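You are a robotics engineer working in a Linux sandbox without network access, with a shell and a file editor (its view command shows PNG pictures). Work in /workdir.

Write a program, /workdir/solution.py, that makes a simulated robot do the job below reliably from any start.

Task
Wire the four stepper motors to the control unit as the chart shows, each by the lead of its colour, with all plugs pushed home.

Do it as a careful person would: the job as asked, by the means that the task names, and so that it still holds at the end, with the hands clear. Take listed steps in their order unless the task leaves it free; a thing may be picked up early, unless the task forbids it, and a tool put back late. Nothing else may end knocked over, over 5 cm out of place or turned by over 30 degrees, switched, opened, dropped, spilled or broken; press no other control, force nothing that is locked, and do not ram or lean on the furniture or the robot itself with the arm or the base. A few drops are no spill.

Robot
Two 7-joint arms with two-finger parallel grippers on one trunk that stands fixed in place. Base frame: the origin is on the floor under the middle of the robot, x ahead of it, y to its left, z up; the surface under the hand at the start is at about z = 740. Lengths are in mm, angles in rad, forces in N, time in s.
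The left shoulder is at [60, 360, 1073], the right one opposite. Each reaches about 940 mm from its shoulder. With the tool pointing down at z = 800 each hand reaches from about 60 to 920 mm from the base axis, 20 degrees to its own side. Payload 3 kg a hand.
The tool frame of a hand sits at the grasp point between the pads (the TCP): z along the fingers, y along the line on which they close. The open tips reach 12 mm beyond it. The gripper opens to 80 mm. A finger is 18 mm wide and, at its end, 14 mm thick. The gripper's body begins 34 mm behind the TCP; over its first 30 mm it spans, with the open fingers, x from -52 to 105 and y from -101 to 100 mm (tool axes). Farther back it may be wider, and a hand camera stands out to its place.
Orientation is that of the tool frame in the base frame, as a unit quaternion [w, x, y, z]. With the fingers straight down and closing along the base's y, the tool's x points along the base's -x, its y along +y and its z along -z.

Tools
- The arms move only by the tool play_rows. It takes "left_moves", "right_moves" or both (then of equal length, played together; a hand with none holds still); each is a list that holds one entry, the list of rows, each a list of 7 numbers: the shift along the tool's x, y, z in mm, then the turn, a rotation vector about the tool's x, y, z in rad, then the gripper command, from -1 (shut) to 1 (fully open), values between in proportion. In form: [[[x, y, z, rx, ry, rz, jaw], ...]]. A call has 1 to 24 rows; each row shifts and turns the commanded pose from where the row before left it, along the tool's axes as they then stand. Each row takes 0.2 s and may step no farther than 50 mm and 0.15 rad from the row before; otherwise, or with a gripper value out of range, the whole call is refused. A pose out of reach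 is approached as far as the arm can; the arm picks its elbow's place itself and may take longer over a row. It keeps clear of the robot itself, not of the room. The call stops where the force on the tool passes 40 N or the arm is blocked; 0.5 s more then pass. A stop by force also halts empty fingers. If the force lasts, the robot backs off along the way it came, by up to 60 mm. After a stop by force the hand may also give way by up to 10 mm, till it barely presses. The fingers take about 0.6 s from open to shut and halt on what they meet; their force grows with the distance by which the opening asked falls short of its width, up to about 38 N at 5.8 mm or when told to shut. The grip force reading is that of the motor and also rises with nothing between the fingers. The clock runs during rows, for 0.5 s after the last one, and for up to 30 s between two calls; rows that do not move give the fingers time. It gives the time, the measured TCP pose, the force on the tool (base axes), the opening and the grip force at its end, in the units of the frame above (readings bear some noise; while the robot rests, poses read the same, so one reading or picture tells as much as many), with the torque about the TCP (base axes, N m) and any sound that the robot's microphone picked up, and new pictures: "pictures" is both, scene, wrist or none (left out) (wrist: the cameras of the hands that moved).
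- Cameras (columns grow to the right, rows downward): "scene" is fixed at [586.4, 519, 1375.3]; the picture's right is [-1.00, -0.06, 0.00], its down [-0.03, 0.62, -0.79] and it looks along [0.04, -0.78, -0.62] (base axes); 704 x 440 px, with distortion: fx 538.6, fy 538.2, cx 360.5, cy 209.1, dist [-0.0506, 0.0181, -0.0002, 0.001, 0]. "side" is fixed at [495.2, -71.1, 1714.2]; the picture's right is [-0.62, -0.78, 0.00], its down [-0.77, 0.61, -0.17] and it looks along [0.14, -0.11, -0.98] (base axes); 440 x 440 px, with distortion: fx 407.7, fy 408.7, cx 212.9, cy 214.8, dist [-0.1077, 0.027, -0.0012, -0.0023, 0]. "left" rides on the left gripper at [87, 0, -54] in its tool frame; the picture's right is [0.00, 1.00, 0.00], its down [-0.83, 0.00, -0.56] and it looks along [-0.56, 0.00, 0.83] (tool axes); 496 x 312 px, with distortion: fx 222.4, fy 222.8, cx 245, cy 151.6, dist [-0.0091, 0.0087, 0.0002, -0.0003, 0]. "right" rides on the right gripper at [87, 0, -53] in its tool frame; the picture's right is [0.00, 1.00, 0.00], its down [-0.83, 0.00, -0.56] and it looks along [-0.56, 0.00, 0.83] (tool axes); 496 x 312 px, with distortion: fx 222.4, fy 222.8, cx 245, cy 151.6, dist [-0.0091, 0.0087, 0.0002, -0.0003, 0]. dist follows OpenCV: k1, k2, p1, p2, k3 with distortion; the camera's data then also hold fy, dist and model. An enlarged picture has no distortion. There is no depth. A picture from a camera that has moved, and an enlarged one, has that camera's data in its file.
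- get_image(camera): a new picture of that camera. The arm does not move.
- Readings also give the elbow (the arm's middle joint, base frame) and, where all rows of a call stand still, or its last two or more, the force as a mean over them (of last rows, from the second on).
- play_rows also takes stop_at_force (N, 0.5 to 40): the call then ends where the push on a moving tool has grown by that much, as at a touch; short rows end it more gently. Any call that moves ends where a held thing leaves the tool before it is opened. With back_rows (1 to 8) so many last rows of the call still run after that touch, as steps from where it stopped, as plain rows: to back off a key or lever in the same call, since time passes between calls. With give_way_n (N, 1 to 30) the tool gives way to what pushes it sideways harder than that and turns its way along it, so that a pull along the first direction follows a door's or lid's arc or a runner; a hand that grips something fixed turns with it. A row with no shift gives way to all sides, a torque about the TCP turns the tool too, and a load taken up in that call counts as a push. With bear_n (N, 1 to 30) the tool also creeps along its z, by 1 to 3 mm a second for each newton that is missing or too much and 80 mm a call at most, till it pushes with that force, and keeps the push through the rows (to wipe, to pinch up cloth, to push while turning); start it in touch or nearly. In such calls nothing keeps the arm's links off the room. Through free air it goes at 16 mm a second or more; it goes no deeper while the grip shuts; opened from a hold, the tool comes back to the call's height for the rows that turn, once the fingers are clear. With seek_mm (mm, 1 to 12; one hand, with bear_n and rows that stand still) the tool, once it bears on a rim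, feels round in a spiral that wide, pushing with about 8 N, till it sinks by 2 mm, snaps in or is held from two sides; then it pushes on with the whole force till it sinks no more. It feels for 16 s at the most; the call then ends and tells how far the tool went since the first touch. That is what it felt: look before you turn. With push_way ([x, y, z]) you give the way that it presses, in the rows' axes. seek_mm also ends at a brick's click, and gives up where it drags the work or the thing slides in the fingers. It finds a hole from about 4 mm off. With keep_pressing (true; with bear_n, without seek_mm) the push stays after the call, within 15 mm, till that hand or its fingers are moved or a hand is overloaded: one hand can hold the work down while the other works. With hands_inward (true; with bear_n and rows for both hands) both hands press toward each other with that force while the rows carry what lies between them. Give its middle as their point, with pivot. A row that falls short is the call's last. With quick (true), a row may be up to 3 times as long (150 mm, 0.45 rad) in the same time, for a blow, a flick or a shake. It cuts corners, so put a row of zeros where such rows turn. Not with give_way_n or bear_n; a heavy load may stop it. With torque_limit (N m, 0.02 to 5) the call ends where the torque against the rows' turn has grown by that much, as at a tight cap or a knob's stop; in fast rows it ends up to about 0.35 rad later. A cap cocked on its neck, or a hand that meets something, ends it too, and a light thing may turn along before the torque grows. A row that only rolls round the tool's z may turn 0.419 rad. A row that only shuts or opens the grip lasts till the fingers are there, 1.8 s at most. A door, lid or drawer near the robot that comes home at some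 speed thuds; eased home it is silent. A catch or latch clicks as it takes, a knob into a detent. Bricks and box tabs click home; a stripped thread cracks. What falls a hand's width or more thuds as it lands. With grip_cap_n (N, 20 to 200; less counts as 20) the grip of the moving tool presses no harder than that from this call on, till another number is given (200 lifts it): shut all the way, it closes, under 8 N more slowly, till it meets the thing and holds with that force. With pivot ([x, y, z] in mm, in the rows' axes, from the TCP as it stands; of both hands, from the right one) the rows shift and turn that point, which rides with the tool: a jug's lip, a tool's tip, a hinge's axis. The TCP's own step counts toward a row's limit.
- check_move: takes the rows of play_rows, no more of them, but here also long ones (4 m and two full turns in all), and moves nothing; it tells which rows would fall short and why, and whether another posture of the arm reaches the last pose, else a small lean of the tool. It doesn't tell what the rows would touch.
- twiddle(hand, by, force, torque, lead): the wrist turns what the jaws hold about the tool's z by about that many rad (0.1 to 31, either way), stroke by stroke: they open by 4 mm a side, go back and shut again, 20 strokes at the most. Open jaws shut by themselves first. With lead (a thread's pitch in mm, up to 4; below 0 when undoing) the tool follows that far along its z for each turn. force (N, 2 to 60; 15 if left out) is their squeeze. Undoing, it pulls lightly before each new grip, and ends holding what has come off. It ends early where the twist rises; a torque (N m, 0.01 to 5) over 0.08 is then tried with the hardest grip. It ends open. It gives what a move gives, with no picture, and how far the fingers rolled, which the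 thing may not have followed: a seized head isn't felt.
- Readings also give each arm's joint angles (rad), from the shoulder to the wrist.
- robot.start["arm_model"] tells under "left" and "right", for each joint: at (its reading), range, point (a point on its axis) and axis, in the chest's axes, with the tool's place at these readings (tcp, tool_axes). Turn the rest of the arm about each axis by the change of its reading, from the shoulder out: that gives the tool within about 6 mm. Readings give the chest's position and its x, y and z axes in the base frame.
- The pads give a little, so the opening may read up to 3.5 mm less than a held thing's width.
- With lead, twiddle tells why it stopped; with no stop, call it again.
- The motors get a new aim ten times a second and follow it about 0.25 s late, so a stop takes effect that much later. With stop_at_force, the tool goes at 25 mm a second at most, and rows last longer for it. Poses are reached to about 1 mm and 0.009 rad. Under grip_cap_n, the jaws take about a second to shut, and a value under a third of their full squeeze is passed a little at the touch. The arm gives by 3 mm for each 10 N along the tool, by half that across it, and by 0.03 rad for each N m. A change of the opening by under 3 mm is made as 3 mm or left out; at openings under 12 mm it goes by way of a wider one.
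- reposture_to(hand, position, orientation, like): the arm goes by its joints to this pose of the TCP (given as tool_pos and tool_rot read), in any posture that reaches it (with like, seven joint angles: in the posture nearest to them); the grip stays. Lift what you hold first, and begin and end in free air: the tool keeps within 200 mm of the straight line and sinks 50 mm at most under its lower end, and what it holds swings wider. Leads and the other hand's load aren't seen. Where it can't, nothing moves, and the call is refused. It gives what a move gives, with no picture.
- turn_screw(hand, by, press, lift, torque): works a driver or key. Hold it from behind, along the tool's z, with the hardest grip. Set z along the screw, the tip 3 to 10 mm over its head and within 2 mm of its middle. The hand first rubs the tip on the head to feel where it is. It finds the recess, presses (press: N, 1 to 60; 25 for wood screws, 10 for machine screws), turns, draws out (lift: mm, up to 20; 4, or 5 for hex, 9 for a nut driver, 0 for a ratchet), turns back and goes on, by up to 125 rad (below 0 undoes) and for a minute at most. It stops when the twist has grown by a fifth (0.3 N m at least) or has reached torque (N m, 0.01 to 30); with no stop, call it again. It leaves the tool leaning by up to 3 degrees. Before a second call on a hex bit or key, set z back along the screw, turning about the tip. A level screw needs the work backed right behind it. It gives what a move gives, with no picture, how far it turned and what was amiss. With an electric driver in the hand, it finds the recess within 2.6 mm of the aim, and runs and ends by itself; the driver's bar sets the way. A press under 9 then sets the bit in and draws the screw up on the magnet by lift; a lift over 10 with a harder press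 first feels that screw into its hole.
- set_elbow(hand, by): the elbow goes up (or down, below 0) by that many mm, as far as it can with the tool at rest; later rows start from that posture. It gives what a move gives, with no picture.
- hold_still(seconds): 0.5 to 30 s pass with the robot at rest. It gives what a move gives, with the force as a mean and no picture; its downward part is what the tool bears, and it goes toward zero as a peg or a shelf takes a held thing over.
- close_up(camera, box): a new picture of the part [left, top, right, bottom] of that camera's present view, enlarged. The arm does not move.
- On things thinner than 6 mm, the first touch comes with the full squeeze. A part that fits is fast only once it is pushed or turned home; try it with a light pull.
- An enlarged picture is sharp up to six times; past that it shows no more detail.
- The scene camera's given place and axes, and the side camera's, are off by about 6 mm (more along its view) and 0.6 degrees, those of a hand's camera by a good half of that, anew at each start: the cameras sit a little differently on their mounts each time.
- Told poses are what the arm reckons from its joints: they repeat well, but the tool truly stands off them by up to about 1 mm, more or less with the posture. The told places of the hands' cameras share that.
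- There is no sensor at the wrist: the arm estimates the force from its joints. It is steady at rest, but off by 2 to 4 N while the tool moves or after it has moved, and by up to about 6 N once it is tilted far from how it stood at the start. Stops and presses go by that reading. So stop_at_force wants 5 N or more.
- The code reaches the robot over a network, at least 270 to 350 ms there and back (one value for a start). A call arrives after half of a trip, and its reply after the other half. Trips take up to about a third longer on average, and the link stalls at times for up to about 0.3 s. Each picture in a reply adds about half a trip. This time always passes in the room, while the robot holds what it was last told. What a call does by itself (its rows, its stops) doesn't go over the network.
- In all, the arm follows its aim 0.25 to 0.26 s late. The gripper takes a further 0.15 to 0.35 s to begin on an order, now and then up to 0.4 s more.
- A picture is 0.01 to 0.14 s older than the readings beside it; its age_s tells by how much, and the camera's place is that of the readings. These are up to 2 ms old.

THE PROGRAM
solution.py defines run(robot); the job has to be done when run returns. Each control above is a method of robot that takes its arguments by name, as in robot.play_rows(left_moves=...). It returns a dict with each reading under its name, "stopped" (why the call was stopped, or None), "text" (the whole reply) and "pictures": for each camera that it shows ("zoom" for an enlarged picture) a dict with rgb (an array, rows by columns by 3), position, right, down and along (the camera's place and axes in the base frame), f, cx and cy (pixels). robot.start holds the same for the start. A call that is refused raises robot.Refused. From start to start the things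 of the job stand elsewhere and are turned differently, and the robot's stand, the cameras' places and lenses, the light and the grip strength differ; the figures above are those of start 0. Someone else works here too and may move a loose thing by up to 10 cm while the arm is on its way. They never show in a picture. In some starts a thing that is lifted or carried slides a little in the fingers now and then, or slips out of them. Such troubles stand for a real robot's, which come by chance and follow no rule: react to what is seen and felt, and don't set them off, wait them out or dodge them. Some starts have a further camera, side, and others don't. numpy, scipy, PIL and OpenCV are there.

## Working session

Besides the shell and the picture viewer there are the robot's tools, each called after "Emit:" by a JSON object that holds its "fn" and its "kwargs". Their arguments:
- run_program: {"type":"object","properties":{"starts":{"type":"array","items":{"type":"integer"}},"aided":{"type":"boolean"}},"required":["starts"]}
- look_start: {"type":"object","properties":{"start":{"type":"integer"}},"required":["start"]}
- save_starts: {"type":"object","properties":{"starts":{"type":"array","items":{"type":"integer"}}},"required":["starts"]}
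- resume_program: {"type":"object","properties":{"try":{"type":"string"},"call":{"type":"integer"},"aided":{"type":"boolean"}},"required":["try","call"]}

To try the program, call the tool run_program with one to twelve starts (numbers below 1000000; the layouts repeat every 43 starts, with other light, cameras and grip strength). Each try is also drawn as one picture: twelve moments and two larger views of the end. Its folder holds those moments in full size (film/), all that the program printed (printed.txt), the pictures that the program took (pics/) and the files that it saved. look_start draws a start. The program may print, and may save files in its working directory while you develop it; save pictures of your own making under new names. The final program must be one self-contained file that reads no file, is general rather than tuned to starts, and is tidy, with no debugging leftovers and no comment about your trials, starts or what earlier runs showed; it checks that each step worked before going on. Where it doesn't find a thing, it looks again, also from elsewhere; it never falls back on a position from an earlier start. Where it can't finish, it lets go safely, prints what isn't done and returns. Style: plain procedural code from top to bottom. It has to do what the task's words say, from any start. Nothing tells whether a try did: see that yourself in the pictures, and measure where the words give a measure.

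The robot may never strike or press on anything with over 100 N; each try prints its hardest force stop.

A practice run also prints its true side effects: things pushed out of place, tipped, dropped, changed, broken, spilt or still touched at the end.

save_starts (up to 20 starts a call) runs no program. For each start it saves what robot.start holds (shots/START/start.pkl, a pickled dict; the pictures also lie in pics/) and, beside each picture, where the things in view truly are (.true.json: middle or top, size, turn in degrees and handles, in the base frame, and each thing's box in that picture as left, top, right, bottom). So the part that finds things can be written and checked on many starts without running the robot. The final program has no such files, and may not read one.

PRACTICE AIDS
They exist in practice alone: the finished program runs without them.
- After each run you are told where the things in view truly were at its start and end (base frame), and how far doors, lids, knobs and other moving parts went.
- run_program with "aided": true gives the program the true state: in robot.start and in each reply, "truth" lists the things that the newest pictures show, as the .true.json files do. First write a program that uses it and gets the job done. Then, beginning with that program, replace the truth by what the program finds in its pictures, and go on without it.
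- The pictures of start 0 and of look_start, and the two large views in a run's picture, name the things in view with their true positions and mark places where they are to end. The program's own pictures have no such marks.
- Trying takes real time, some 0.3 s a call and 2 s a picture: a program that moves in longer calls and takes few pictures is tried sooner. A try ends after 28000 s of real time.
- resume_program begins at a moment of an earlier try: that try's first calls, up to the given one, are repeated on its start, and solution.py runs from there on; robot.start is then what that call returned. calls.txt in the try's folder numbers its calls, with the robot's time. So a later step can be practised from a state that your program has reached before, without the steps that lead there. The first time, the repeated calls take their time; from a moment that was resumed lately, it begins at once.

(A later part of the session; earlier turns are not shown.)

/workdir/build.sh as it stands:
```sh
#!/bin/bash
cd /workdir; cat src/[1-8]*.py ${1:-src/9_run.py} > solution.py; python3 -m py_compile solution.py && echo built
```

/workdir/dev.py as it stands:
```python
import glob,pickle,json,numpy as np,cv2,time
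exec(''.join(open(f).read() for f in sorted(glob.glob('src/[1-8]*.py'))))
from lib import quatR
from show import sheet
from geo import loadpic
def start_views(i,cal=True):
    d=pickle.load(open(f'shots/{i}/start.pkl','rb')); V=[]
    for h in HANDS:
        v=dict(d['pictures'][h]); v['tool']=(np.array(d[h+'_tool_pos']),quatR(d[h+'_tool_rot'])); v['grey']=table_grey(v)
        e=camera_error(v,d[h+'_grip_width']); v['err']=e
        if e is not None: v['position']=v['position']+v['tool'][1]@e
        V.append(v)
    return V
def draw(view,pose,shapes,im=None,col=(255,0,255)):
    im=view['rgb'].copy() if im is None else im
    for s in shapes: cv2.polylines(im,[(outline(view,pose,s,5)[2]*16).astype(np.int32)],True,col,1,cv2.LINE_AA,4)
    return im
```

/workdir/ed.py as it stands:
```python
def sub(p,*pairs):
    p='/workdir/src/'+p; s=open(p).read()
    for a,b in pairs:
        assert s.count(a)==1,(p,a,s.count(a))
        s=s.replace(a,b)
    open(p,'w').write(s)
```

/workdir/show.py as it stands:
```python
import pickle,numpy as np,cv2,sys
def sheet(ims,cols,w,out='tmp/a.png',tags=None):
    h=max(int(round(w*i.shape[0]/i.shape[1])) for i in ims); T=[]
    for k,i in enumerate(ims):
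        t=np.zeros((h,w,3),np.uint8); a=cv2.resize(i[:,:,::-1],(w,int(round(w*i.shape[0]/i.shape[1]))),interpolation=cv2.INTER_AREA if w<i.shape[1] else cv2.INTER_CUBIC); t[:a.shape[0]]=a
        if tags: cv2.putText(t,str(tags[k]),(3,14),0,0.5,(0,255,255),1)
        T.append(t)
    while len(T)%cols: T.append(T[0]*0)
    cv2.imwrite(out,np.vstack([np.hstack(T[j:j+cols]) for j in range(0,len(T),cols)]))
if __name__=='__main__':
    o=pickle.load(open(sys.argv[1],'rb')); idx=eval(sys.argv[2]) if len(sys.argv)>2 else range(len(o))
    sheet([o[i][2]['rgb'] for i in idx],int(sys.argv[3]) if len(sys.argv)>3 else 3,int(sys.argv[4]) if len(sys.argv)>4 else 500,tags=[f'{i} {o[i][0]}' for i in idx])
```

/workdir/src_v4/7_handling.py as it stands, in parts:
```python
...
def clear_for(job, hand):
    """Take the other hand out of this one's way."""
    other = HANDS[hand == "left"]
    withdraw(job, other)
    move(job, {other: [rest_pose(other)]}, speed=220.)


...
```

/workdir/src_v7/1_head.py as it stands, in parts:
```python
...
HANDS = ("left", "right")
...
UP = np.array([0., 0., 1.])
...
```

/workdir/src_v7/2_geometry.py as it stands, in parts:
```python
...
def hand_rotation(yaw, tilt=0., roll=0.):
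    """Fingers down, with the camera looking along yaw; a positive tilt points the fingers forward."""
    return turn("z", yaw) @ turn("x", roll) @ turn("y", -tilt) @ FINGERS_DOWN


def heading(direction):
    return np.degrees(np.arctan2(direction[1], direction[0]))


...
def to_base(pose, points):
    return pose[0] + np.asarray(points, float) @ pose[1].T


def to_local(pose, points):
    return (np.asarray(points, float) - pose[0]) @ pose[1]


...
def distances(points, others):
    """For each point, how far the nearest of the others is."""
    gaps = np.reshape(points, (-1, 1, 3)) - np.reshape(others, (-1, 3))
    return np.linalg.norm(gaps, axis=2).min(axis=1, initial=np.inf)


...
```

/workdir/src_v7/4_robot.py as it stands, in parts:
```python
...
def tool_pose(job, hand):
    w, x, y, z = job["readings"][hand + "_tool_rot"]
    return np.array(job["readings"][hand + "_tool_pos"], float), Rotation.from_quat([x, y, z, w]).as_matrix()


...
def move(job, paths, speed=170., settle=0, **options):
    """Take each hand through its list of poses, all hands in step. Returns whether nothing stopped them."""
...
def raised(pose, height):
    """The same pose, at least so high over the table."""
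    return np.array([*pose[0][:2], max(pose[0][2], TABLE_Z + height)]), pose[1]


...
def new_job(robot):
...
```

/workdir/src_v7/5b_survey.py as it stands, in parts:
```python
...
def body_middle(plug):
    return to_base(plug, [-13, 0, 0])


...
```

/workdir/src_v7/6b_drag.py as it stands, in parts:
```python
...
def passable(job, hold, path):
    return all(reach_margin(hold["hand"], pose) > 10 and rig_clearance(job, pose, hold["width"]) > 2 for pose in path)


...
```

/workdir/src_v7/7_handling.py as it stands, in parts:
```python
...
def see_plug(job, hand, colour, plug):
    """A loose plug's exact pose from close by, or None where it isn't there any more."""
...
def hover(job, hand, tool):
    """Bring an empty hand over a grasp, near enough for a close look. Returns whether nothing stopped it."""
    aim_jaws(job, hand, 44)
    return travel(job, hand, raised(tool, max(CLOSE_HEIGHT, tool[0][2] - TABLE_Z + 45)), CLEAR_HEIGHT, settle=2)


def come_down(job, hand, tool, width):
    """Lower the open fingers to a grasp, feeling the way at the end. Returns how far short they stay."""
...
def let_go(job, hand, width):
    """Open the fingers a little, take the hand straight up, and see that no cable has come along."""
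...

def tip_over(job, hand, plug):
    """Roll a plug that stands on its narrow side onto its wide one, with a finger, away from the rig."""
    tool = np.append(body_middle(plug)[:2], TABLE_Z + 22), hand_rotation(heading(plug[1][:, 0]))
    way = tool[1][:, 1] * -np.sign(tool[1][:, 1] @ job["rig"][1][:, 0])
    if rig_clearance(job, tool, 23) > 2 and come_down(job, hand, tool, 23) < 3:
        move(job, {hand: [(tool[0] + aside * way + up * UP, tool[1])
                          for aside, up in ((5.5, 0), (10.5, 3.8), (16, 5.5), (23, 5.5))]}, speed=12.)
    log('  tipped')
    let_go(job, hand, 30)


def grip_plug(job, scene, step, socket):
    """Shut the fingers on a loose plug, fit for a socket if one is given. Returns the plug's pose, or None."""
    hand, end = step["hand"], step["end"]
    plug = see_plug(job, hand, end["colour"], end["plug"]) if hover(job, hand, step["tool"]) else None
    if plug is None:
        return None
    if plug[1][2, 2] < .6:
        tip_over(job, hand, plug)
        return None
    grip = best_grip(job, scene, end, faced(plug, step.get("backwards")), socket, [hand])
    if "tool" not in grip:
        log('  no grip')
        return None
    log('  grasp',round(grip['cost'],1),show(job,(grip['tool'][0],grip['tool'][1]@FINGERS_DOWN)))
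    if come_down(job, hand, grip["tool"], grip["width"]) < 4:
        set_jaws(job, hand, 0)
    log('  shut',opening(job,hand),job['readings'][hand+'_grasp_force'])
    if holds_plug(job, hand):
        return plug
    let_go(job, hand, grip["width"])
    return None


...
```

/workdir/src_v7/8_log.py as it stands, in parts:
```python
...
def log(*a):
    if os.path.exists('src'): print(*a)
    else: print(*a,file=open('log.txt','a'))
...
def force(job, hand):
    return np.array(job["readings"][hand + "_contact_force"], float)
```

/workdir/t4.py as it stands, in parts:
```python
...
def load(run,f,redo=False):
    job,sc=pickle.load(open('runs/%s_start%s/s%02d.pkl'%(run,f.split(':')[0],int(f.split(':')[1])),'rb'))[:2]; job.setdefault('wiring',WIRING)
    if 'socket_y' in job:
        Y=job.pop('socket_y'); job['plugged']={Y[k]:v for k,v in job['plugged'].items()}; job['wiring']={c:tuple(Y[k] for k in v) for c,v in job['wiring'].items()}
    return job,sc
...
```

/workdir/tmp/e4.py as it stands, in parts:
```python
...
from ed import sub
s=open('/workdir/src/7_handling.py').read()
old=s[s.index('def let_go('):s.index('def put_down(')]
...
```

```bash
cd /workdir; python3 lg.py 039 219 | cut -c1-220
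```

```text
#### 219
0 Xl; 1 Er; 2 plug green M2 right 26.3 | no grip
3 drag blue Z left 37.3 (14, 180, 130, -35, 10.0, '(-63 69 6|-63 0 0)')
4 Zl; 5 plug blue M3 left 19.9 | enter [-12.7 0.4 -0.3] False -8.5 [-1.5 1.3 -0.3] seated -0.7
6 plug green M2 right 40.5 | no grip
7 drag green M2 right 41.5 (8, 180, 130, 0, 10.0, '(-78 -105 6|36 0 0)') | down [0.6 0.3 3.7] | pinch 3.5
8 drag green M2 right 29.8 (9, 119, 50, 35, 10.0, '(-75 -92 6|33 0 0)')
9 plug green Y right 17.6 | grasp 11.0 (-89 -184 14|-24 -3 0) seated 0.2
10 drag green M2 right 4.3 (7, 119, 130, 0, 10.0, '(-83 -84 6|45 0 0)') | dragged 2.3 [ 5.3 -1.6 -0.9] stopped in row 5 (right hand): the force on the tool changed by as much as was asked; the commanded pose now lies on 
11 drag green M2 right 3.2 (8, 119, 130, 35, 10.0, '(-77 -83 6|41 0 0)') | cable [ 0. -0. 0.] 0.0
12 drag green M2 right 2.9 (8, 119, 130, 35, 10.0, '(-76 -86 6|36 0 0)') | cable [ 0. -0. 0.] 0.0
13 drag green M2 right 6.9 (7, 119, 130, 35, 10.0, '(-96 -47 6|70 0 0)') | cable [ 0.8 -1.3 0. ] 0.44 | pinch 0.0
14 drag green M2 right 3.4 (7, 150, 85, 35, 10.0, '(-107 -116 6|45 0 0)') | cable [ 0. -0. 0.] 0.0
15 drag green M2 right 8.1 (12, 29, 50, 35, 10.0, '(-12 -110 6|39 0 0)')
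16 drag green M2 right 8.1 (18, 330, 25, 0, 10.0, '(-14 -104 6|44 0 0)')
17 drag green M2 right 5.5 (7, 150, 130, 0, 10.0, '(-95 -84 6|80 0 0)') | dragged 2.2 [ 5.7 0.1 -2.5] stopped in row 3 (right hand): the force on the tool changed by as much as was asked; the commanded pose now lies on t
18 drag green M2 right 8.4 (18, 330, 25, 0, 10.0, '(-14 -105 6|45 0 0)')
19 drag green M2 right 9.0 (19, 59, 25, 0, 10.0, '(-15 -102 6|49 0 0)')
20 drag green M2 right 7.8 (4, 180, 25, 35, 10.0, '(-78 -80 6|84 0 0)')
21 plug green M2 right 10.5 | grasp 16.2 (-49 -106 17|45 -24 -9) seated 0.0
22 plug red M1 left 90.1 | enter [-12.2 -0.2 -0.6] False -9.9 [ 1.5 -0.6 0.2] seek seated -0.6
23 plug yellow M4 right 90.3 seated -0.7   recheck -220.0 0.2 -0.9
```

```bash
cd /workdir && grep -c . runs/039_start*/log.txt; grep -E "STOP|SNAG|RISE|JAM|MISSING|put down|REPOSTURE|seek" runs/039_start*/log.txt | cut -c1-170
```

```text
runs/039_start208/log.txt:161
runs/039_start215/log.txt:185
runs/039_start216/log.txt:168
runs/039_start217/log.txt:162
runs/039_start218/log.txt:180
runs/039_start219/log.txt:273
runs/039_start220/log.txt:159
runs/039_start221/log.txt:157
runs/039_start222/log.txt:172
runs/039_start223/log.txt:152
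runs/039_start224/log.txt:209
runs/039_start225/log.txt:156
runs/039_start218/log.txt:  put down 14.9
runs/039_start218/log.txt:  seek [-6.  -0.4  0.3] .1, 1072.8]
runs/039_start219/log.txt:  seek [-5.4 -0.4  0.4] .0, 1073.1]
runs/039_start220/log.txt:  seek [-4.4  0.2  0.2] 0, 1073.1]
runs/039_start223/log.txt:  RISE (-10 21 61|180 11 -179) [0.2 1.8 1.4]
runs/039_start224/log.txt:  SNAG [0.54 0.  ]
runs/039_start224/log.txt:  seek [-4.5 -0.   0.6] 3.0]
```

```bash
cd /workdir && OMP_NUM_THREADS=1 python3 t4.py 039 219:2 219:7 219:9 219:10 219:11 219:15 219:17 219:20 219:21; python3 lg.py 039 224 218| cut -c1-220
```

```text
#### 224
0 Xl; 1 Er; 2 M2r; 3 Yr; 4 drag blue M3 left 38.4 (12, 270, 85, -35, 10.0, '(-91 37 6|-88 0 0)') | SNAG [0.54 0. ]
5 drag blue M3 left 34.1 (8, 300, 25, -35, 35.0, '(-158 90 6|-127 0 0)')
6 plug blue M3 left 18.7 SIDE(-173 114 7|-154 -0 90) | tipped
7 plug blue Z left 21.2 SIDE(-61 80 6|-115 -1 90) | tipped
8 plug blue M3 left 23.3 SIDE(-183 130 7|-153 -0 94) | tipped
9 plug blue M3 left 23.2 SIDE(-190 146 7|-154 -0 90) | tipped
10 plug blue M3 left 22.0 SIDE(-197 164 8|-163 -4 90) | tipped
11 plug blue M3 left 26.6 SIDE(-198 170 8|-164 -4 90) | tipped
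12 plug blue M3 left 25.0 | grasp 10.0 (-182 184 18|-158 -19 -13) seated -0.6
13 plug blue Z left 0.6 | enter [-12.6 0. -0.4] False -8.6 [-1.5 -0.4 0.3] seek seated 0.6
14 M4r; 15 M1l; #### 218
0 Er; 1 Xl; 2 plug blue M3 right 18.3 | put down 14.9
3 M3r; 4 drag blue Z right 2.4 (9, 239, 85, -35, 10.0, '(-51 85 6|-6 0 0)')
5 Zl; 6 plug green M2 right 23.1 | grasp 9.7 (-89 -86 17|92 -24 -9) seated 0.1
7 drag green Y right 2.5 (5, 210, 85, 0, 10.0, '(-85 -115 6|-40 0 0)')
8 Yr; 9 M4r; 10 drag red M1 left 91.0 (2, 150, 50, 0, 10.0, '(-181 -21 6|-86 0 0)')
11 plug red M1 left 90.2 | enter [-12.9 -0.1 0.1] False -9.8 [-2.6 0.4 1.6] seek seated -1.0
```

View /workdir/tmp/a.png

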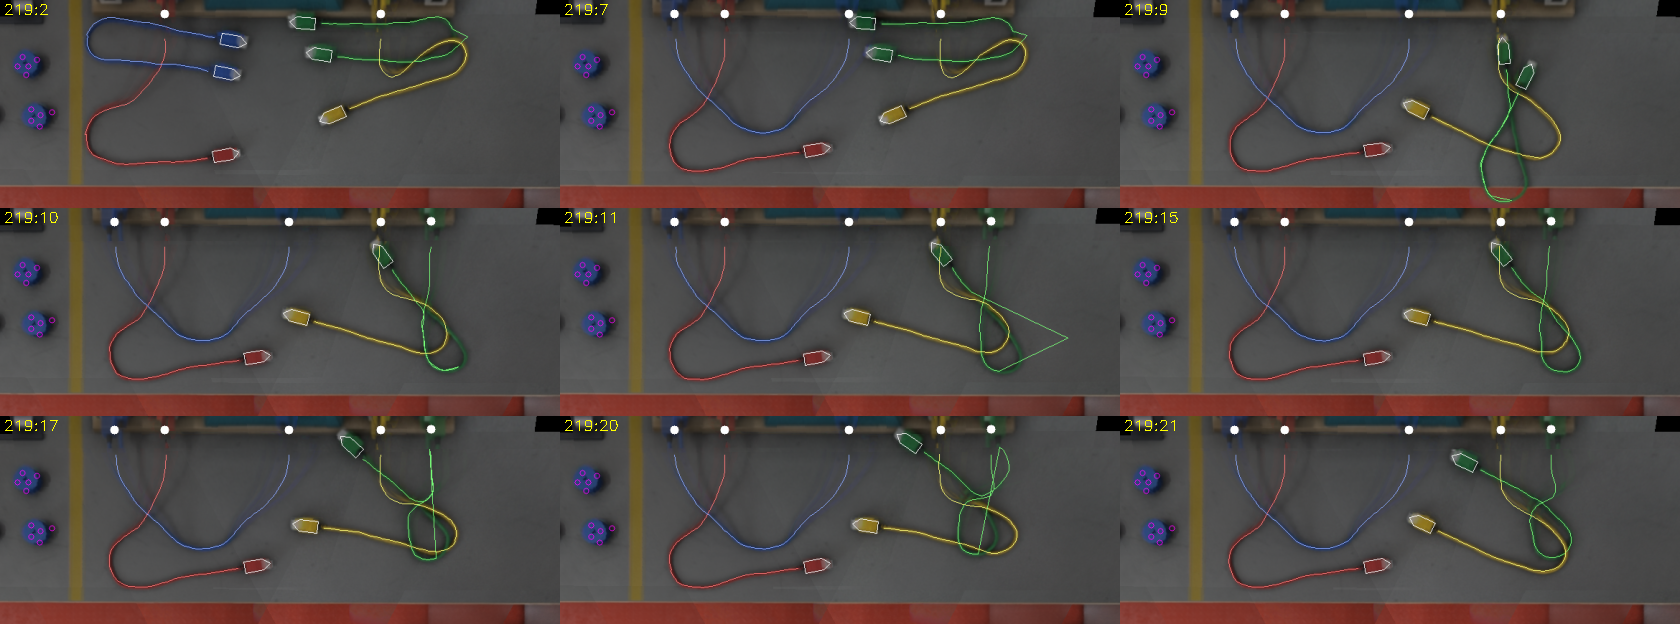

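```bash
cd /workdir && OMP_NUM_THREADS=1 python3 t4.py 039 224:4 224:5 224:6 224:7 224:8 224:9 224:10 224:11 224:12; python3 lg.py 039 224:4-12 -v | cut -c1-200
```

```text
#### 224
4 
     grip blue 220.0 (-35 83 10|-101 -11 1) 12.0 inf inf
     drag blue 220.0 34.3 (15, 210, 25, -35, 10.0, '(-47 64 6|-94 0 0)')
     grip blue -22.0 (-60 107 8|-94 -7 -0) 16.0 44.2 92.4
     drag blue -22.0 24.7 (12, 270, 85, -35, 10.0, '(-91 37 6|-88 0 0)')
   drag blue M3 left 38.4 (12, 270, 85, -35, 10.0, '(-91 37 6|-88 0 0)') | SNAG [0.54 0. ]
5 
     grip blue 220.0 (-55 102 9|-112 -4 12) 12.0 inf inf
     drag blue 220.0 36.6 (18, 180, 50, 35, 35.0, '(-55 90 7|-97 0 0)')
     grip blue -22.0 (-150 99 7|-136 1 6) 16.0 2.6 88.6
     drag blue -22.0 16.2 (8, 300, 25, -35, 35.0, '(-158 90 6|-127 0 0)')
   drag blue M3 left 34.1 (8, 300, 25, -35, 35.0, '(-158 90 6|-127 0 0)')
6 
     grip blue 220.0 (-62 81 9|-117 -4 4) 12.0 9.2 21.2
     drag blue 220.0 4.2 None
     grip blue -22.0 (-174 112 7|-154 0 6) 16.0 2.7 18.7
   plug blue M3 left 18.7 SIDE(-173 114 7|-154 -0 90) | tipped
7 
     grip blue 220.0 (-63 82 11|-120 -9 10) 12.0 9.2 21.2
     drag blue 220.0 4.2 None
     grip blue -22.0 (-184 128 8|-153 0 -3) 16.0 6.8 22.8
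   plug blue Z left 21.2 SIDE(-61 80 6|-115 -1 90) | tipped
8 
     grip blue 220.0 (-62 81 9|-118 -4 5) 12.0 17.2 34.5
     drag blue 220.0 17.5 None
     grip blue -22.0 (-184 128 8|-153 -0 -3) 16.0 7.3 23.3
   plug blue M3 left 23.3 SIDE(-183 130 7|-153 -0 94) | tipped
9 
     grip blue 220.0 (-63 83 12|-120 -10 9) 12.0 16.4 32.8
     drag blue 220.0 15.8 None
     grip blue -22.0 (-191 145 7|-154 0 0) 16.0 7.2 23.2
   plug blue M3 left 23.2 SIDE(-190 146 7|-154 -0 90) | tipped
10 
     grip blue 220.0 (-62 85 9|-115 -1 13) 12.0 15.3 30.5
     drag blue 220.0 13.5 None
     grip blue -22.0 (-198 163 8|-164 -2 0) 16.0 6.0 22.0
   plug blue M3 left 22.0 SIDE(-197 164 8|-163 -4 90) | tipped
11 
     grip blue 220.0 (-63 85 11|-119 -9 8) 12.0 15.3 30.6
     drag blue 220.0 13.6 None
     grip blue -22.0 (-199 169 8|-165 -1 -1) 16.0 10.6 26.6
     drag blue -22.0 5.6 None
   plug blue M3 left 26.6 SIDE(-198 170 8|-164 -4 90) | tipped
12 
     grip blue 220.0 (-62 86 11|-112 0 14) 12.0 15.4 30.7
     drag blue 220.0 13.7 None
     grip blue -22.0 (-200 179 9|-162 -2 -4) 16.0 9.0 25.0
     drag blue -22.0 4.0 None
   plug blue M3 left 25.0 | grasp 10.0 (-182 184 18|-158 -19 -13) seated -0.6
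```

View /workdir/tmp/a.png

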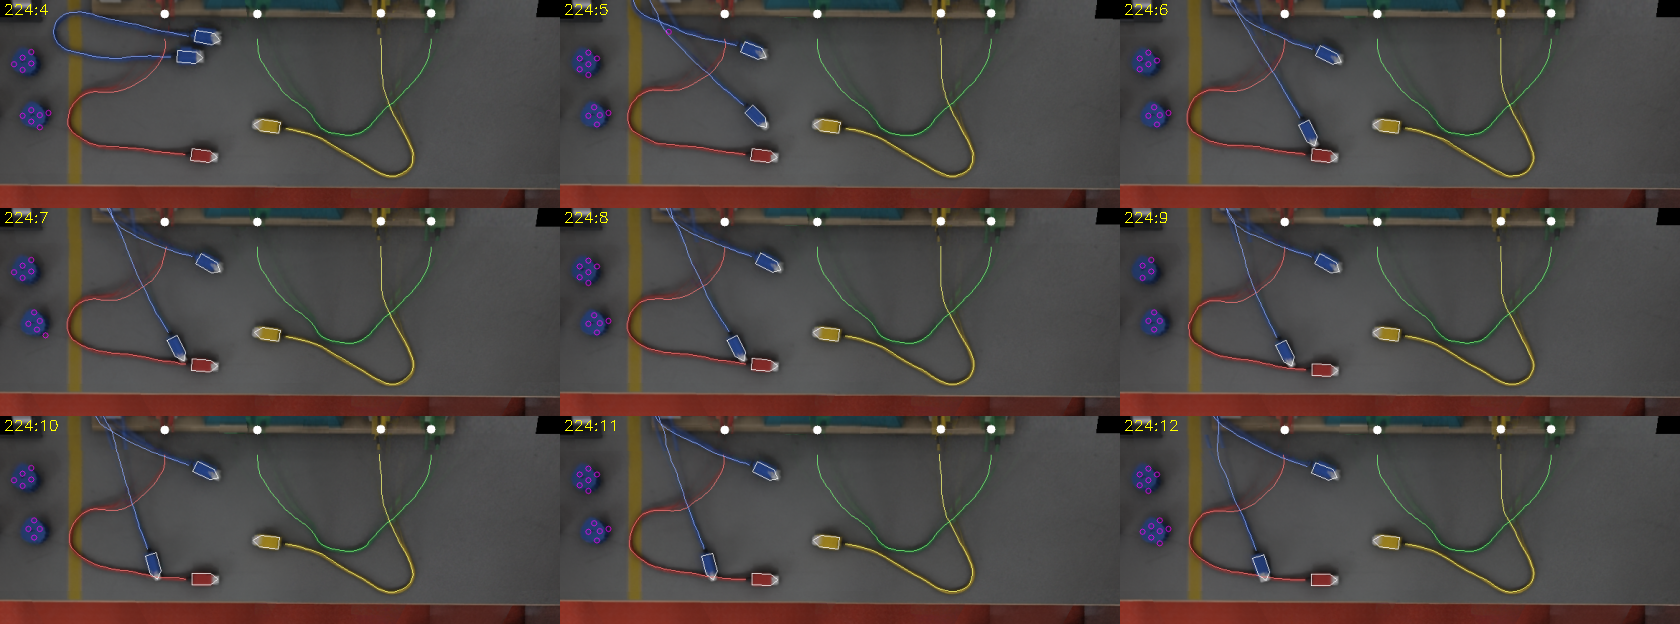

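```bash
cd /workdir && grep -c tipped runs/*/log.txt | grep -v ":0"; grep -n "== [6-9] \|== 1[0-3] " runs/039_start224/log.txt; cat pics_at.py
```

```text
runs/024_start69/log.txt:1
runs/036_start208/log.txt:2
runs/039_start224/log.txt:6
88:== 6 t 400.5 X E M2 Y
96:== 7 t 452.3 X E M2 Y
103:== 8 t 488.9 X E M2 Y
111:== 9 t 542.2 X E M2 Y
119:== 10 t 593.7 X E M2 Y
127:== 11 t 647.3 X E M2 Y
136:== 12 t 703.7 X E M2 Y
152:== 13 t 777.4 X E M2 Y M3
# pics_at.py RUN start t0 t1 [kind] : pictures taken between two robot times
import glob,os,cv2,sys
from show import sheet
r='runs/%s_start%s'%tuple(sys.argv[1:3]); t0,t1=map(float,sys.argv[3:5]); kind=sys.argv[5] if len(sys.argv)>5 else ''
P=[p for p in sorted(glob.glob(r+'/pics/*.png'),key=lambda p:int(os.path.basename(p).split('_')[0])) if not os.path.basename(p).startswith('000')]
pc=[c for c in (l.split() for l in open(r+'/calls.txt')) if c[3] in('get_image','close_up')]
sel=[(c,p) for c,p in zip(pc,P) if t0<=float(c[1])<=t1 and kind in p][:12]
sheet([cv2.imread(p)[...,::-1].copy() for c,p in sel],3,500,tags=[c[0]+' '+c[1] for c,p in sel])
```

```bash
cd /workdir && python3 pics_at.py 039 224 400 705 zoom; python3 lg.py 024 69 | cut -c1-200; grep -n "tipped" -B4 -A8 runs/024_start69/log.txt | cut -c1-150; awk '$2>398 && $2<455' runs/039_start224/calls.txt | cut -c1-120
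```

```text
#### 69
0 Xl; 1 Er; 2 plug green M2 right 24.9 | grasp 11.8 (-76 -49 17|68 -24 -9) seated -0.2
3 plug green Y right 7.0 | enter [-12.7 0.1 0.7] False -8.4 [-3.1 -2.2 -2.1] seated 0.6
4 drag blue M3 left 30.9 (0, 150, 50, 0, 10.0, '(-124 117 7|-108 0 0)')
5 M3l; 6 plug blue Z left 5.6 SIDE(-15 82 8|-3 3 89) | tipped
7 plug blue Z left 11.6 | grasp 14.7 (-25 82 15|9 -17 -4) seated 1.4
8 drag yellow M4 right 90.8 (5, 29, 25, -35, 10.0, '(-95 -62 6|47 0 0)')
9 drag red M1 right 91.3 (6, 239, 50, -35, 10.0, '(-171 -5 6|-75 0 0)')
10 M1l; 11 M4r; 
95-== 6 t 402.4 X E M2 Y M3
96-   grip blue 220.0 (-9 81 7|-4 -1 -2) 0.0 5.6 5.6
97-DO plug blue Z left 5.6 
98-  see ['0.64 0.42', '0.66 0.50'] (-15 82 8|-3 3 89)
99:  tipped
100-== 7 t 434.0 X E M2 Y M3
101-   grip blue 220.0 (-9 81 7|-4 -5 -4) 0.0 11.6 11.6
102-   drag blue 220.0 6.6 None
103-DO plug blue Z left 11.6 
104-  see ['1.00 1.00', '0.43 0.73'] (-8 81 5|-4 -1 0)
105-  grasp 14.7 (-25 82 15|9 -17 -4)
106-  down [-0.6  0.3  0.3] [-0.4 -1.8  0.9] 
107-  shut 15.1 45.7
204 398.3 s get_image
205 400.5 s play_rows
206 400.9 s get_image
207 401.5 s get_image
208 410.3 s play_rows
209 416.3 s play_rows
210 417.6 s set_elbow
211 419.4 s play_rows
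212 419.8 s close_up
213 422.3 s play_rows
214 424.6 s play_rows
215 426.4 s play_rows
216 429.7 s play_rows
217 431.1 s play_rows
218 434.6 s play_rows
219 434.9 s close_up
220 438.6 s play_rows
221 441.9 s play_rows
222 445.1 s play_rows
223 445.5 s get_image
224 446.1 s get_image
225 448.5 s play_rows
226 448.9 s get_image
227 449.4 s get_image
228 452.3 s play_rows
229 452.6 s get_image
230 453.2 s get_image
```

View /workdir/tmp/a.png

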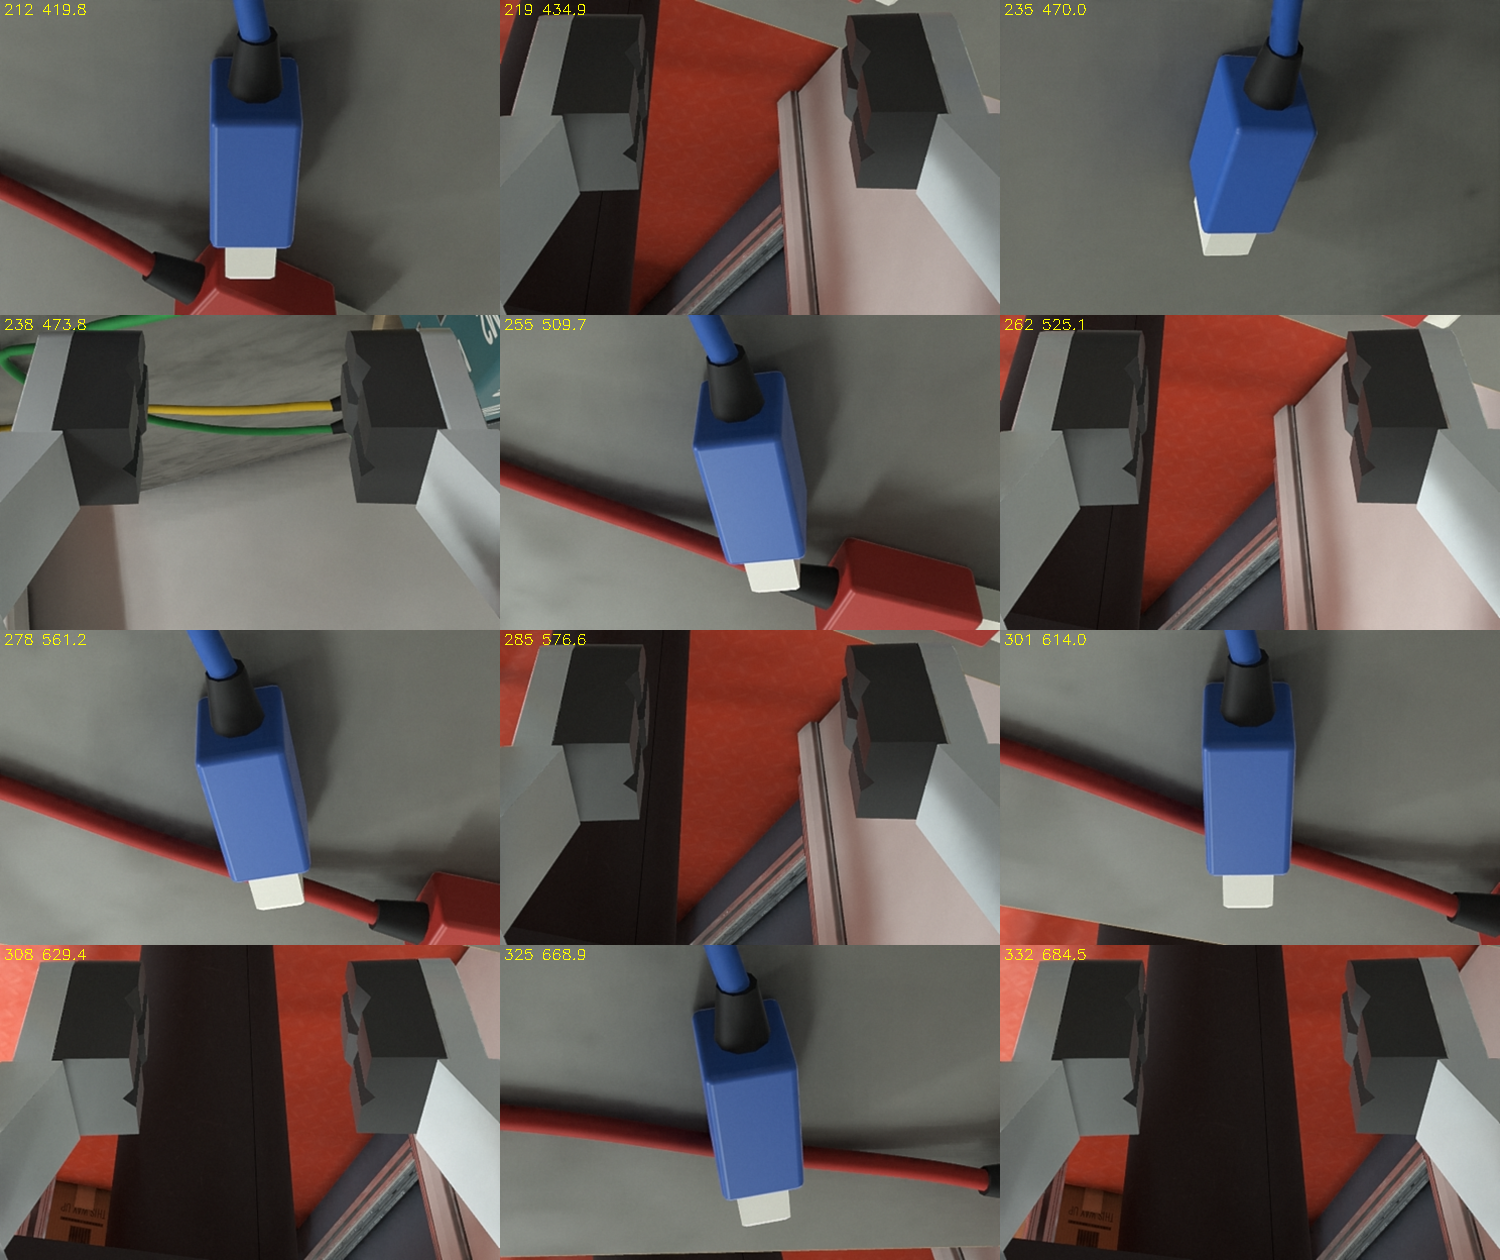

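```bash
cd /workdir && cat dev_v3.py; cat src/8_log.py; cat dev_jam.py | cut -c1-250; cat ed.py; head -12 runs/039_start224/log.txt | cut -c1-200
```

```text
PRE=[]
def run(robot):
    if PRE: robot.start['pictures']={h:robot.get_image(camera=h)['pictures'][h] for h in HANDS}
    job=new_job(robot); Y={v:float(k) for k,v in NAME.items()}
    if PRE:
        for h in HANDS: withdraw(job,h)
    find_cameras_and_rig(job); read_wiring(job); job.pop('dbg',0)
    for s in PRE: job['plugged'][Y[s]]={'colour':[c for c in LEADS if Y[s] in job['wiring'][c]][0],'hand':'left','depth':None}
    for n in range(32):
        scene=survey(job); dump(job,'s%02d'%n,scene)
        log('==',n,'t',job['readings']['t'],*[NAME[s] for s in job['plugged']])
        step=choose_step(job,scene)
        if step is None: log('NO STEP'); break
        log('DO','drag' if 'path' in step else 'plug',step['colour'],NAME.get(step.get('socket'),'HAUL'),step['hand'],round(step['cost'],1),step.get('log',''))
        clear_for(job,step['hand'])
        if 'path' in step: drag_clear(job,scene,step)
        else: plug_in(job,scene,step)
        job['tried'].append(step['tool'][0])
        if len(job['plugged'])==8: check_seated(job)
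        if len(job['plugged'])==8: break
    scene=survey(job); dump(job,'s%02d'%(n+1),scene)
    print(n+1,*[NAME[s] for s in job['plugged']])
import pickle,os
def log(*a):
    if os.path.exists('src'): print(*a)
    else: print(*a,file=open('log.txt','a'))
def show(job,pose):
    p=compose(inverse(job['rig']),pose); return '(%.0f %.0f %.0f|%.0f %.0f %.0f)'%(*p[0],*Rotation.from_matrix(p[1]).as_euler('ZYX',degrees=True))
def dump(job,name,sc): pickle.dump(({k:v for k,v in job.items() if k not in('robot','readings')},dict(sc,views=[{k:v for k,v in w.items() if k!='layers'} for w in sc['views']])),open(name+'.pkl','wb'))


NAME=dict(zip((220,150,-150,-220,66,22,-22,-66),'Z X E Y M1 M2 M3 M4'.split()))

def force(job, hand):
    return np.array(job["readings"][hand + "_contact_force"], float)


from numpy import array
CAL={'camera_error': {'left': array([ 3.23516678, -2.18761384, -0.40822585]), 'right': array([-1.17742937,  2.04268335, -1.00042993])}, 'grey': {'left': array([73., 77., 74.]), 'right': array([79., 79., 74.])}, 'rig': (array([783.56735185, -79.919228
       [ 3.44410146e-03,  9.99994069e-01, -3.77365643e-07],
       [ 4.81700577e-07,  3.75708846e-07,  1.00000000e+00]]))}

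def run(robot):
    hand='right'
    robot.start['pictures']={h:robot.get_image(camera=h)['pictures'][h] for h in HANDS}
    job=new_job(robot); job.update(CAL); job['jaw'][hand]=-1.
    def shot(tag):
        robot.close_up(camera=hand,box=[124,140,372,296]); log(tag,job['readings']['t'],tool_pose(job,hand)[0],opening(job,hand),job['readings'][hand+'_grasp_force'],force(job,hand))
    t=tool_pose(job,hand); start=(t[0]+15*np.array([.5,.87,0]),t[1])
    ease_off(job,hand,start); shot('eased')
    let_go(job,hand,16); shot('up'); withdraw(job,hand); shot('withdrawn'); park(job,hand); shot('parked')
def sub(p,*pairs):
    p='/workdir/src/'+p; s=open(p).read()
    for a,b in pairs:
        assert s.count(a)==1,(p,a,s.count(a))
        s=s.replace(a,b)
    open(p,'w').write(s)
chart right [[(28, 28), (27, 50)], [(29, 28), (28, 49)], [(30, 26), (28, 48)], [(30, 26), (30, 51)]]
[[[0.53 0.97 0.31 0.53]
  [0.45 0.64 0.41 0.97]
  [0.95 0.52 0.52 0.5 ]
  [0.49 0.47 0.94 0.49]]

 [[0.92 0.73 0.74 0.63]
  [0.76 0.9  0.82 0.59]
  [0.71 0.8  0.91 0.66]
  [0.68 0.63 0.66 0.89]]]
== 0 t 20.6
   grip red 150.0 (-159 76 5|-115 2 -1) 10.0 0.1 10.1
```

```bash
cd /workdir && python3 - <<'E'
from ed import sub
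s=open('src/7_handling.py').read()
old=s[s.index('def tip_over'):s.index('def grip_plug')]
new='''def tip_over(job, hand, plug):
    """Roll a plug that stands on its narrow side onto its wide one: press on a top edge and draw that along.

    It goes towards the middle of the table, or the other way if that has been tried.
    """
    middle, rotation = body_middle(plug), hand_rotation(heading(plug[1][:, 0]))
    way = rotation[:, 1] * np.sign(rotation[:, 1] @ (to_base(job["rig"], [-120, 0, 0]) - middle))
    way *= (-1) ** np.sum(distances(job["tried"], middle) < 30)
    touching = raised((middle - 10.5 * way, rotation), 8)[0] + 20 * UP
    path = [(touching + aside * way - down * UP, rotation) for aside, down in ((0, -1), (0, 1.5), (8, 1.5), (16, 2.5))]
    if passable(job, {"hand": hand, "width": 26}, path) and come_down(job, hand, path[0], 26) < 3:
        move(job, {hand: path[1:]}, speed=8., settle=1)
    log('  tipped',(way@job['rig'][1]).round(1))
    let_go(job, hand, 30)


'''
sub('7_handling.py',(old,new))
import pickle,numpy as np
job,sc=pickle.load(open('runs/039_start224/s06.pkl','rb'))
cal={k:job[k] for k in ('camera_error','grey','rig')}
ends=[e['plug'] for e in sc['ends'] if e['colour']=='blue']
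open('dev_tip.py','w').write('''
from numpy import array
CAL=%r
PLUGS=%r
def run(robot):
    robot.start['pictures']={h:robot.get_image(camera=h)['pictures'][h] for h in HANDS}
    job=new_job(robot); job.update(CAL); hand='left'; clear_for(job,hand)
    for plug in PLUGS:
        for k in range(3):
            hover(job,hand,(body_middle(plug),hand_rotation(heading(plug[1][:,0]),11)))
            got=see_plug(job,hand,'blue',plug)
            if got is None:
                got=see_plug(job,hand,'blue',(plug[0]+12*np.sign((tool0-body_middle(plug))@plug[1][:,2])*plug[1][:,2],plug[1]))
            if got is None or got[1][2,2]>.6: break
            plug=got; tip_over(job,hand,plug); job['tried'].append(body_middle(plug)); tool0=tool_pose(job,hand)[0]
            side=tool0-body_middle(plug); side[2]=0
            plug=(plug[0]+side/np.linalg.norm(side)*12,plug[1])
'''%(cal,ends))
E
./build.sh dev_tip.py
```

```text
built
```

Emit:
{"fn": "resume_program", "kwargs": {"try": "039_start224", "call": 207}}

```text
start 224: the program ran to its end; ended at 495 s after 53 calls; force stops 0; side effects: none; picture: runs/040_start224/film.png
truly, at the start (base frame, mm): red lead middle [661.0, 168.0, 742.0]; red plug middle [588.0, 74.0, 746.0], turned 150.0 degrees; red plug middle [630.0, 56.0, 746.0], turned 155.0 degrees; green lead middle [735.0, -248.0, 742.0]; green plug middle [683.0, -141.0, 746.0], turned 15.0 degrees; green plug middle [728.0, -130.0, 746.0], turned 15.0 degrees; blue lead middle [752.0, 191.0, 742.0]; blue plug middle [725.0, 89.0, 746.0], turned 180.0 degrees; blue plug middle [753.0, 65.0, 746.0], turned 173.0 degrees; yellow lead middle [646.0, -137.0, 742.0]; yellow plug middle [628.0, -24.0, 746.0], turned 5.0 degrees;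 yellow plug middle [674.0, -20.0, 746.0], turned 5.0 degrees; levelling nut middle [641.0, 298.0, 747.0], turned 0.0 degrees; levelling nut middle [713.0, 310.0, 747.0], turned 0.0 degrees; levelling nut middle [641.0, 373.0, 747.0], turned 0.0 degrees; levelling nut middle [713.0, 385.0, 747.0], turned 0.0 degrees
truly, at the end (base frame, mm): red lead middle [648.0, 180.0, 751.0]; red plug middle [587.0, 68.0, 746.0], turned 174.0 degrees; red plug middle [772.0, 120.0, 780.0], turned -90.0 degrees; green lead middle [675.0, -130.0, 761.0]; green plug middle [772.0, -8.0, 780.0], turned -90.0 degrees; green plug middle [772.0, -250.0, 780.0], turned -90.0 degrees; blue lead middle [741.0, 158.0, 764.0]; blue plug middle [617.0, 87.0, 748.0], turned 126.0 degrees; blue plug middle [728.0, 63.0, 748.0], turned -66.0 degrees; yellow lead middle [627.0, -167.0, 751.0]; yellow plug middle [629.0, -26.0, 746.0], turned -7.0 degrees; yellow plug middle [772.0, -180.0, 780.0], turned -90.0 degrees; levelling nut middle [713.0, 310.0, 747.0], turned 0.0 degrees; levelling nut middle [641.0, 298.0, 747.0], turned 0.0 degrees; linear bearing middle [789.0, 315.0, 751.0], turned -90.0 degrees; wiring chart middle [1022.0, 87.0, 873.0], turned -82.0 degrees
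```

```bash
cd /workdir && cat runs/040_start224/log.txt | cut -c1-200; python3 pics_at.py 040 224 400 705 zoom; cat lastpics.py
```

```text
  see ['0.52 0.41', '1.00 1.00'] (-173 114 7|-154 -0 90)
  down [-0.4  0.2  0.1] [-0.2 -0.3 -0.3] 
  tipped [ 0.4 -0.9  0. ]
  see ['0.16 0.00', '0.01 0.56'] (-170 103 8|-150 17 -153)
  see ['1.00 1.00', '0.53 0.41'] (-174 114 7|-153 -0 90)
  down [-0.  -0.2  0.3] [-0.5 -0.3 -1.2] 
  tipped [-0.5  0.9 -0. ]
  see ['0.17 0.32', '0.09 0.58'] (-178 126 6|-150 3 -160)
  see ['1.00 1.00', '0.46 0.38'] (-174 114 7|-152 -1 90)
  down [ 0.   0.3 -0.2] [-0.8 -0.1 -0.3] 
  tipped [ 0.5 -0.9  0. ]
  see ['0.20 0.56', '1.00 1.00'] (-61 83 6|-115 -0 90)
  tipped [-0.9  0.4  0. ]
  see ['0.60 0.09', '0.03 0.00'] (-63 78 6|-115 2 90)
  tipped [ 0.9 -0.4 -0. ]
  see ['0.44 0.00', '0.09 0.00'] (-65 73 6|-115 2 94)
  see ['0.00 0.00', '0.00 0.00'] (-76 71 6|-115 2 90)
import glob,os,cv2,sys
from show import sheet
r=sorted(glob.glob('runs/*'))[-1]; n=int(sys.argv[1])
print(open(r+'/log.txt').read()[-1500:])
P=sorted(glob.glob(r+'/pics/*.png'))[-n:]
sheet([cv2.imread(p)[...,::-1].copy() for p in P],3,480,tags=[os.path.basename(p) for p in P])Traceback (most recent call last):
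  File "/workdir/pics_at.py", line 8, in <module>
    sheet([cv2.imread(p)[...,::-1].copy() for c,p in sel],3,500,tags=[c[0]+' '+c[1] for c,p in sel])
    ~~~~~^^^^^^^^^^^^^^^^^^^^^^^^^^^^^^^^^^^^^^^^^^^^^^^^^^^^^^^^^^^^^^^^^^^^^^^^^^^^^^^^^^^^^^^^^^^
  File "/workdir/show.py", line 3, in sheet
    h=max(int(round(w*i.shape[0]/i.shape[1])) for i in ims); T=[]
ValueError: max() iterable argument is empty
```

```bash
cd /workdir && python3 - <<'E'
s=open('dev_tip.py').read()
s=s[:s.index('    for plug in PLUGS')]+'''    plug=PLUGS[0] if to_local(job['rig'],PLUGS[0][0])[0]<-100 else PLUGS[1]
    hover(job,hand,(body_middle(plug),hand_rotation(heading(plug[1][:,0]),11)))
    plug=see_plug(job,hand,'blue',plug)
    middle, rotation = body_middle(plug), hand_rotation(heading(plug[1][:, 0]))
    for sgn in (1,-1):
        way=sgn*rotation[:,1]
        touching = raised((middle - 10.5 * way, rotation), 8)[0] + 20 * UP
        path = [(touching + aside * way - down * UP, rotation) for aside, down in ((0, -1), (0, 1.5), (8, 1.5), (16, 2.5),(22,4))]
        come_down(job, hand, path[0], 26)
        for p in path[1:]:
            move(job, {hand: [p]}, speed=8., settle=1)
            log((tool_pose(job,hand)[0]-p[0]).round(1),force(job,hand))
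            robot.close_up(camera=hand,box=[183,190,307,268])
        let_go(job,hand,30)
        see_plug(job,hand,'blue',plug)
'''
open('dev_tip2.py','w').write(s)
E
./build.sh dev_tip2.py
```

```text
built
```

Emit:
{"fn": "resume_program", "kwargs": {"try": "039_start224", "call": 207}}

```text
start 224: the program ran to its end; ended at 460 s after 37 calls; force stops 0; side effects: none; picture: runs/041_start224/film.png
truly, at the start (base frame, mm): red lead middle [661.0, 168.0, 742.0]; red plug middle [588.0, 74.0, 746.0], turned 150.0 degrees; red plug middle [630.0, 56.0, 746.0], turned 155.0 degrees; green lead middle [735.0, -248.0, 742.0]; green plug middle [683.0, -141.0, 746.0], turned 15.0 degrees; green plug middle [728.0, -130.0, 746.0], turned 15.0 degrees; blue lead middle [752.0, 191.0, 742.0]; blue plug middle [725.0, 89.0, 746.0], turned 180.0 degrees; blue plug middle [753.0, 65.0, 746.0], turned 173.0 degrees; yellow lead middle [646.0, -137.0, 742.0]; yellow plug middle [628.0, -24.0, 746.0], turned 5.0 degrees; yellow plug middle [674.0, -20.0, 746.0], turned 5.0 degrees; levelling nut middle [641.0, 298.0, 747.0], turned 0.0 degrees; levelling nut middle [713.0, 310.0, 747.0], turned 0.0 degrees; levelling nut middle [641.0, 373.0, 747.0], turned 0.0 degrees; levelling nut middle [713.0, 385.0, 747.0], turned 0.0 degrees
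truly, at the end (base frame, mm): red lead middle [648.0, 180.0, 751.0]; red plug middle [587.0, 68.0, 746.0], turned 174.0 degrees; red plug middle [772.0, 120.0, 780.0], turned -90.0 degrees; green lead middle [675.0, -130.0, 761.0]; green plug middle [772.0, -8.0, 780.0], turned -90.0 degrees; green plug middle [772.0, -250.0, 780.0], turned -90.0 degrees; blue lead middle [743.0, 156.0, 765.0]; blue plug middle [616.0, 92.0, 748.0], turned 123.0 degrees; blue plug middle [728.0, 61.0, 748.0], turned -58.0 degrees; yellow lead middle [627.0, -167.0, 751.0]; yellow plug middle [629.0, -26.0, 746.0], turned -7.0 degrees; yellow plug middle [772.0, -180.0, 780.0], turned -90.0 degrees; levelling nut middle [641.0, 298.0, 747.0], turned 0.0 degrees; levelling nut middle [713.0, 310.0, 747.0], turned 0.0 degrees; levelling nut middle [641.0, 373.0, 747.0], turned 0.0 degrees; linear bearing middle [789.0, 315.0, 751.0], turned -90.0 degrees
```

```bash
cd /workdir && python3 lastpics.py 12
```

```text
  see ['0.52 0.46', '1.00 1.00'] (-173 114 7|-154 -0 90)
  down [ 0.1 -0.1 -0.1] [-1.3 -0.4 -0.4] 
[ 0.2 -0.3  1. ] [-0.8 -0.3  1.7]
[-0.   0.7  1.3] [-0.5 -0.3  5.1]
[-0.3  0.4 -2.3] [ 0.1 -0.3 -0.4]
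[-0.3 -0.3 -0.6] [-1.  -0.9  0.3]
  see ['1.00 1.00', '0.53 0.60'] (-172 108 7|-153 -0 90)
  down [-0.4 -0.1 -0.5] [-0.4 -0.4 -0.4] 
[ 0.5  0.5 -0.5] [-0.3 -0.7 -1.5]
[-0.  -0.4  0.8] [-1.2 -1.3 -0.7]
[ 0.3  0.5 -0.3] [ 0.5 -1.4 -0.7]
[ 0.3  0.5 -0.1] [-1.6 -0.4 -1. ]
  see ['0.10 0.14', '0.52 0.40'] (-177 117 9|-153 -2 180)
```

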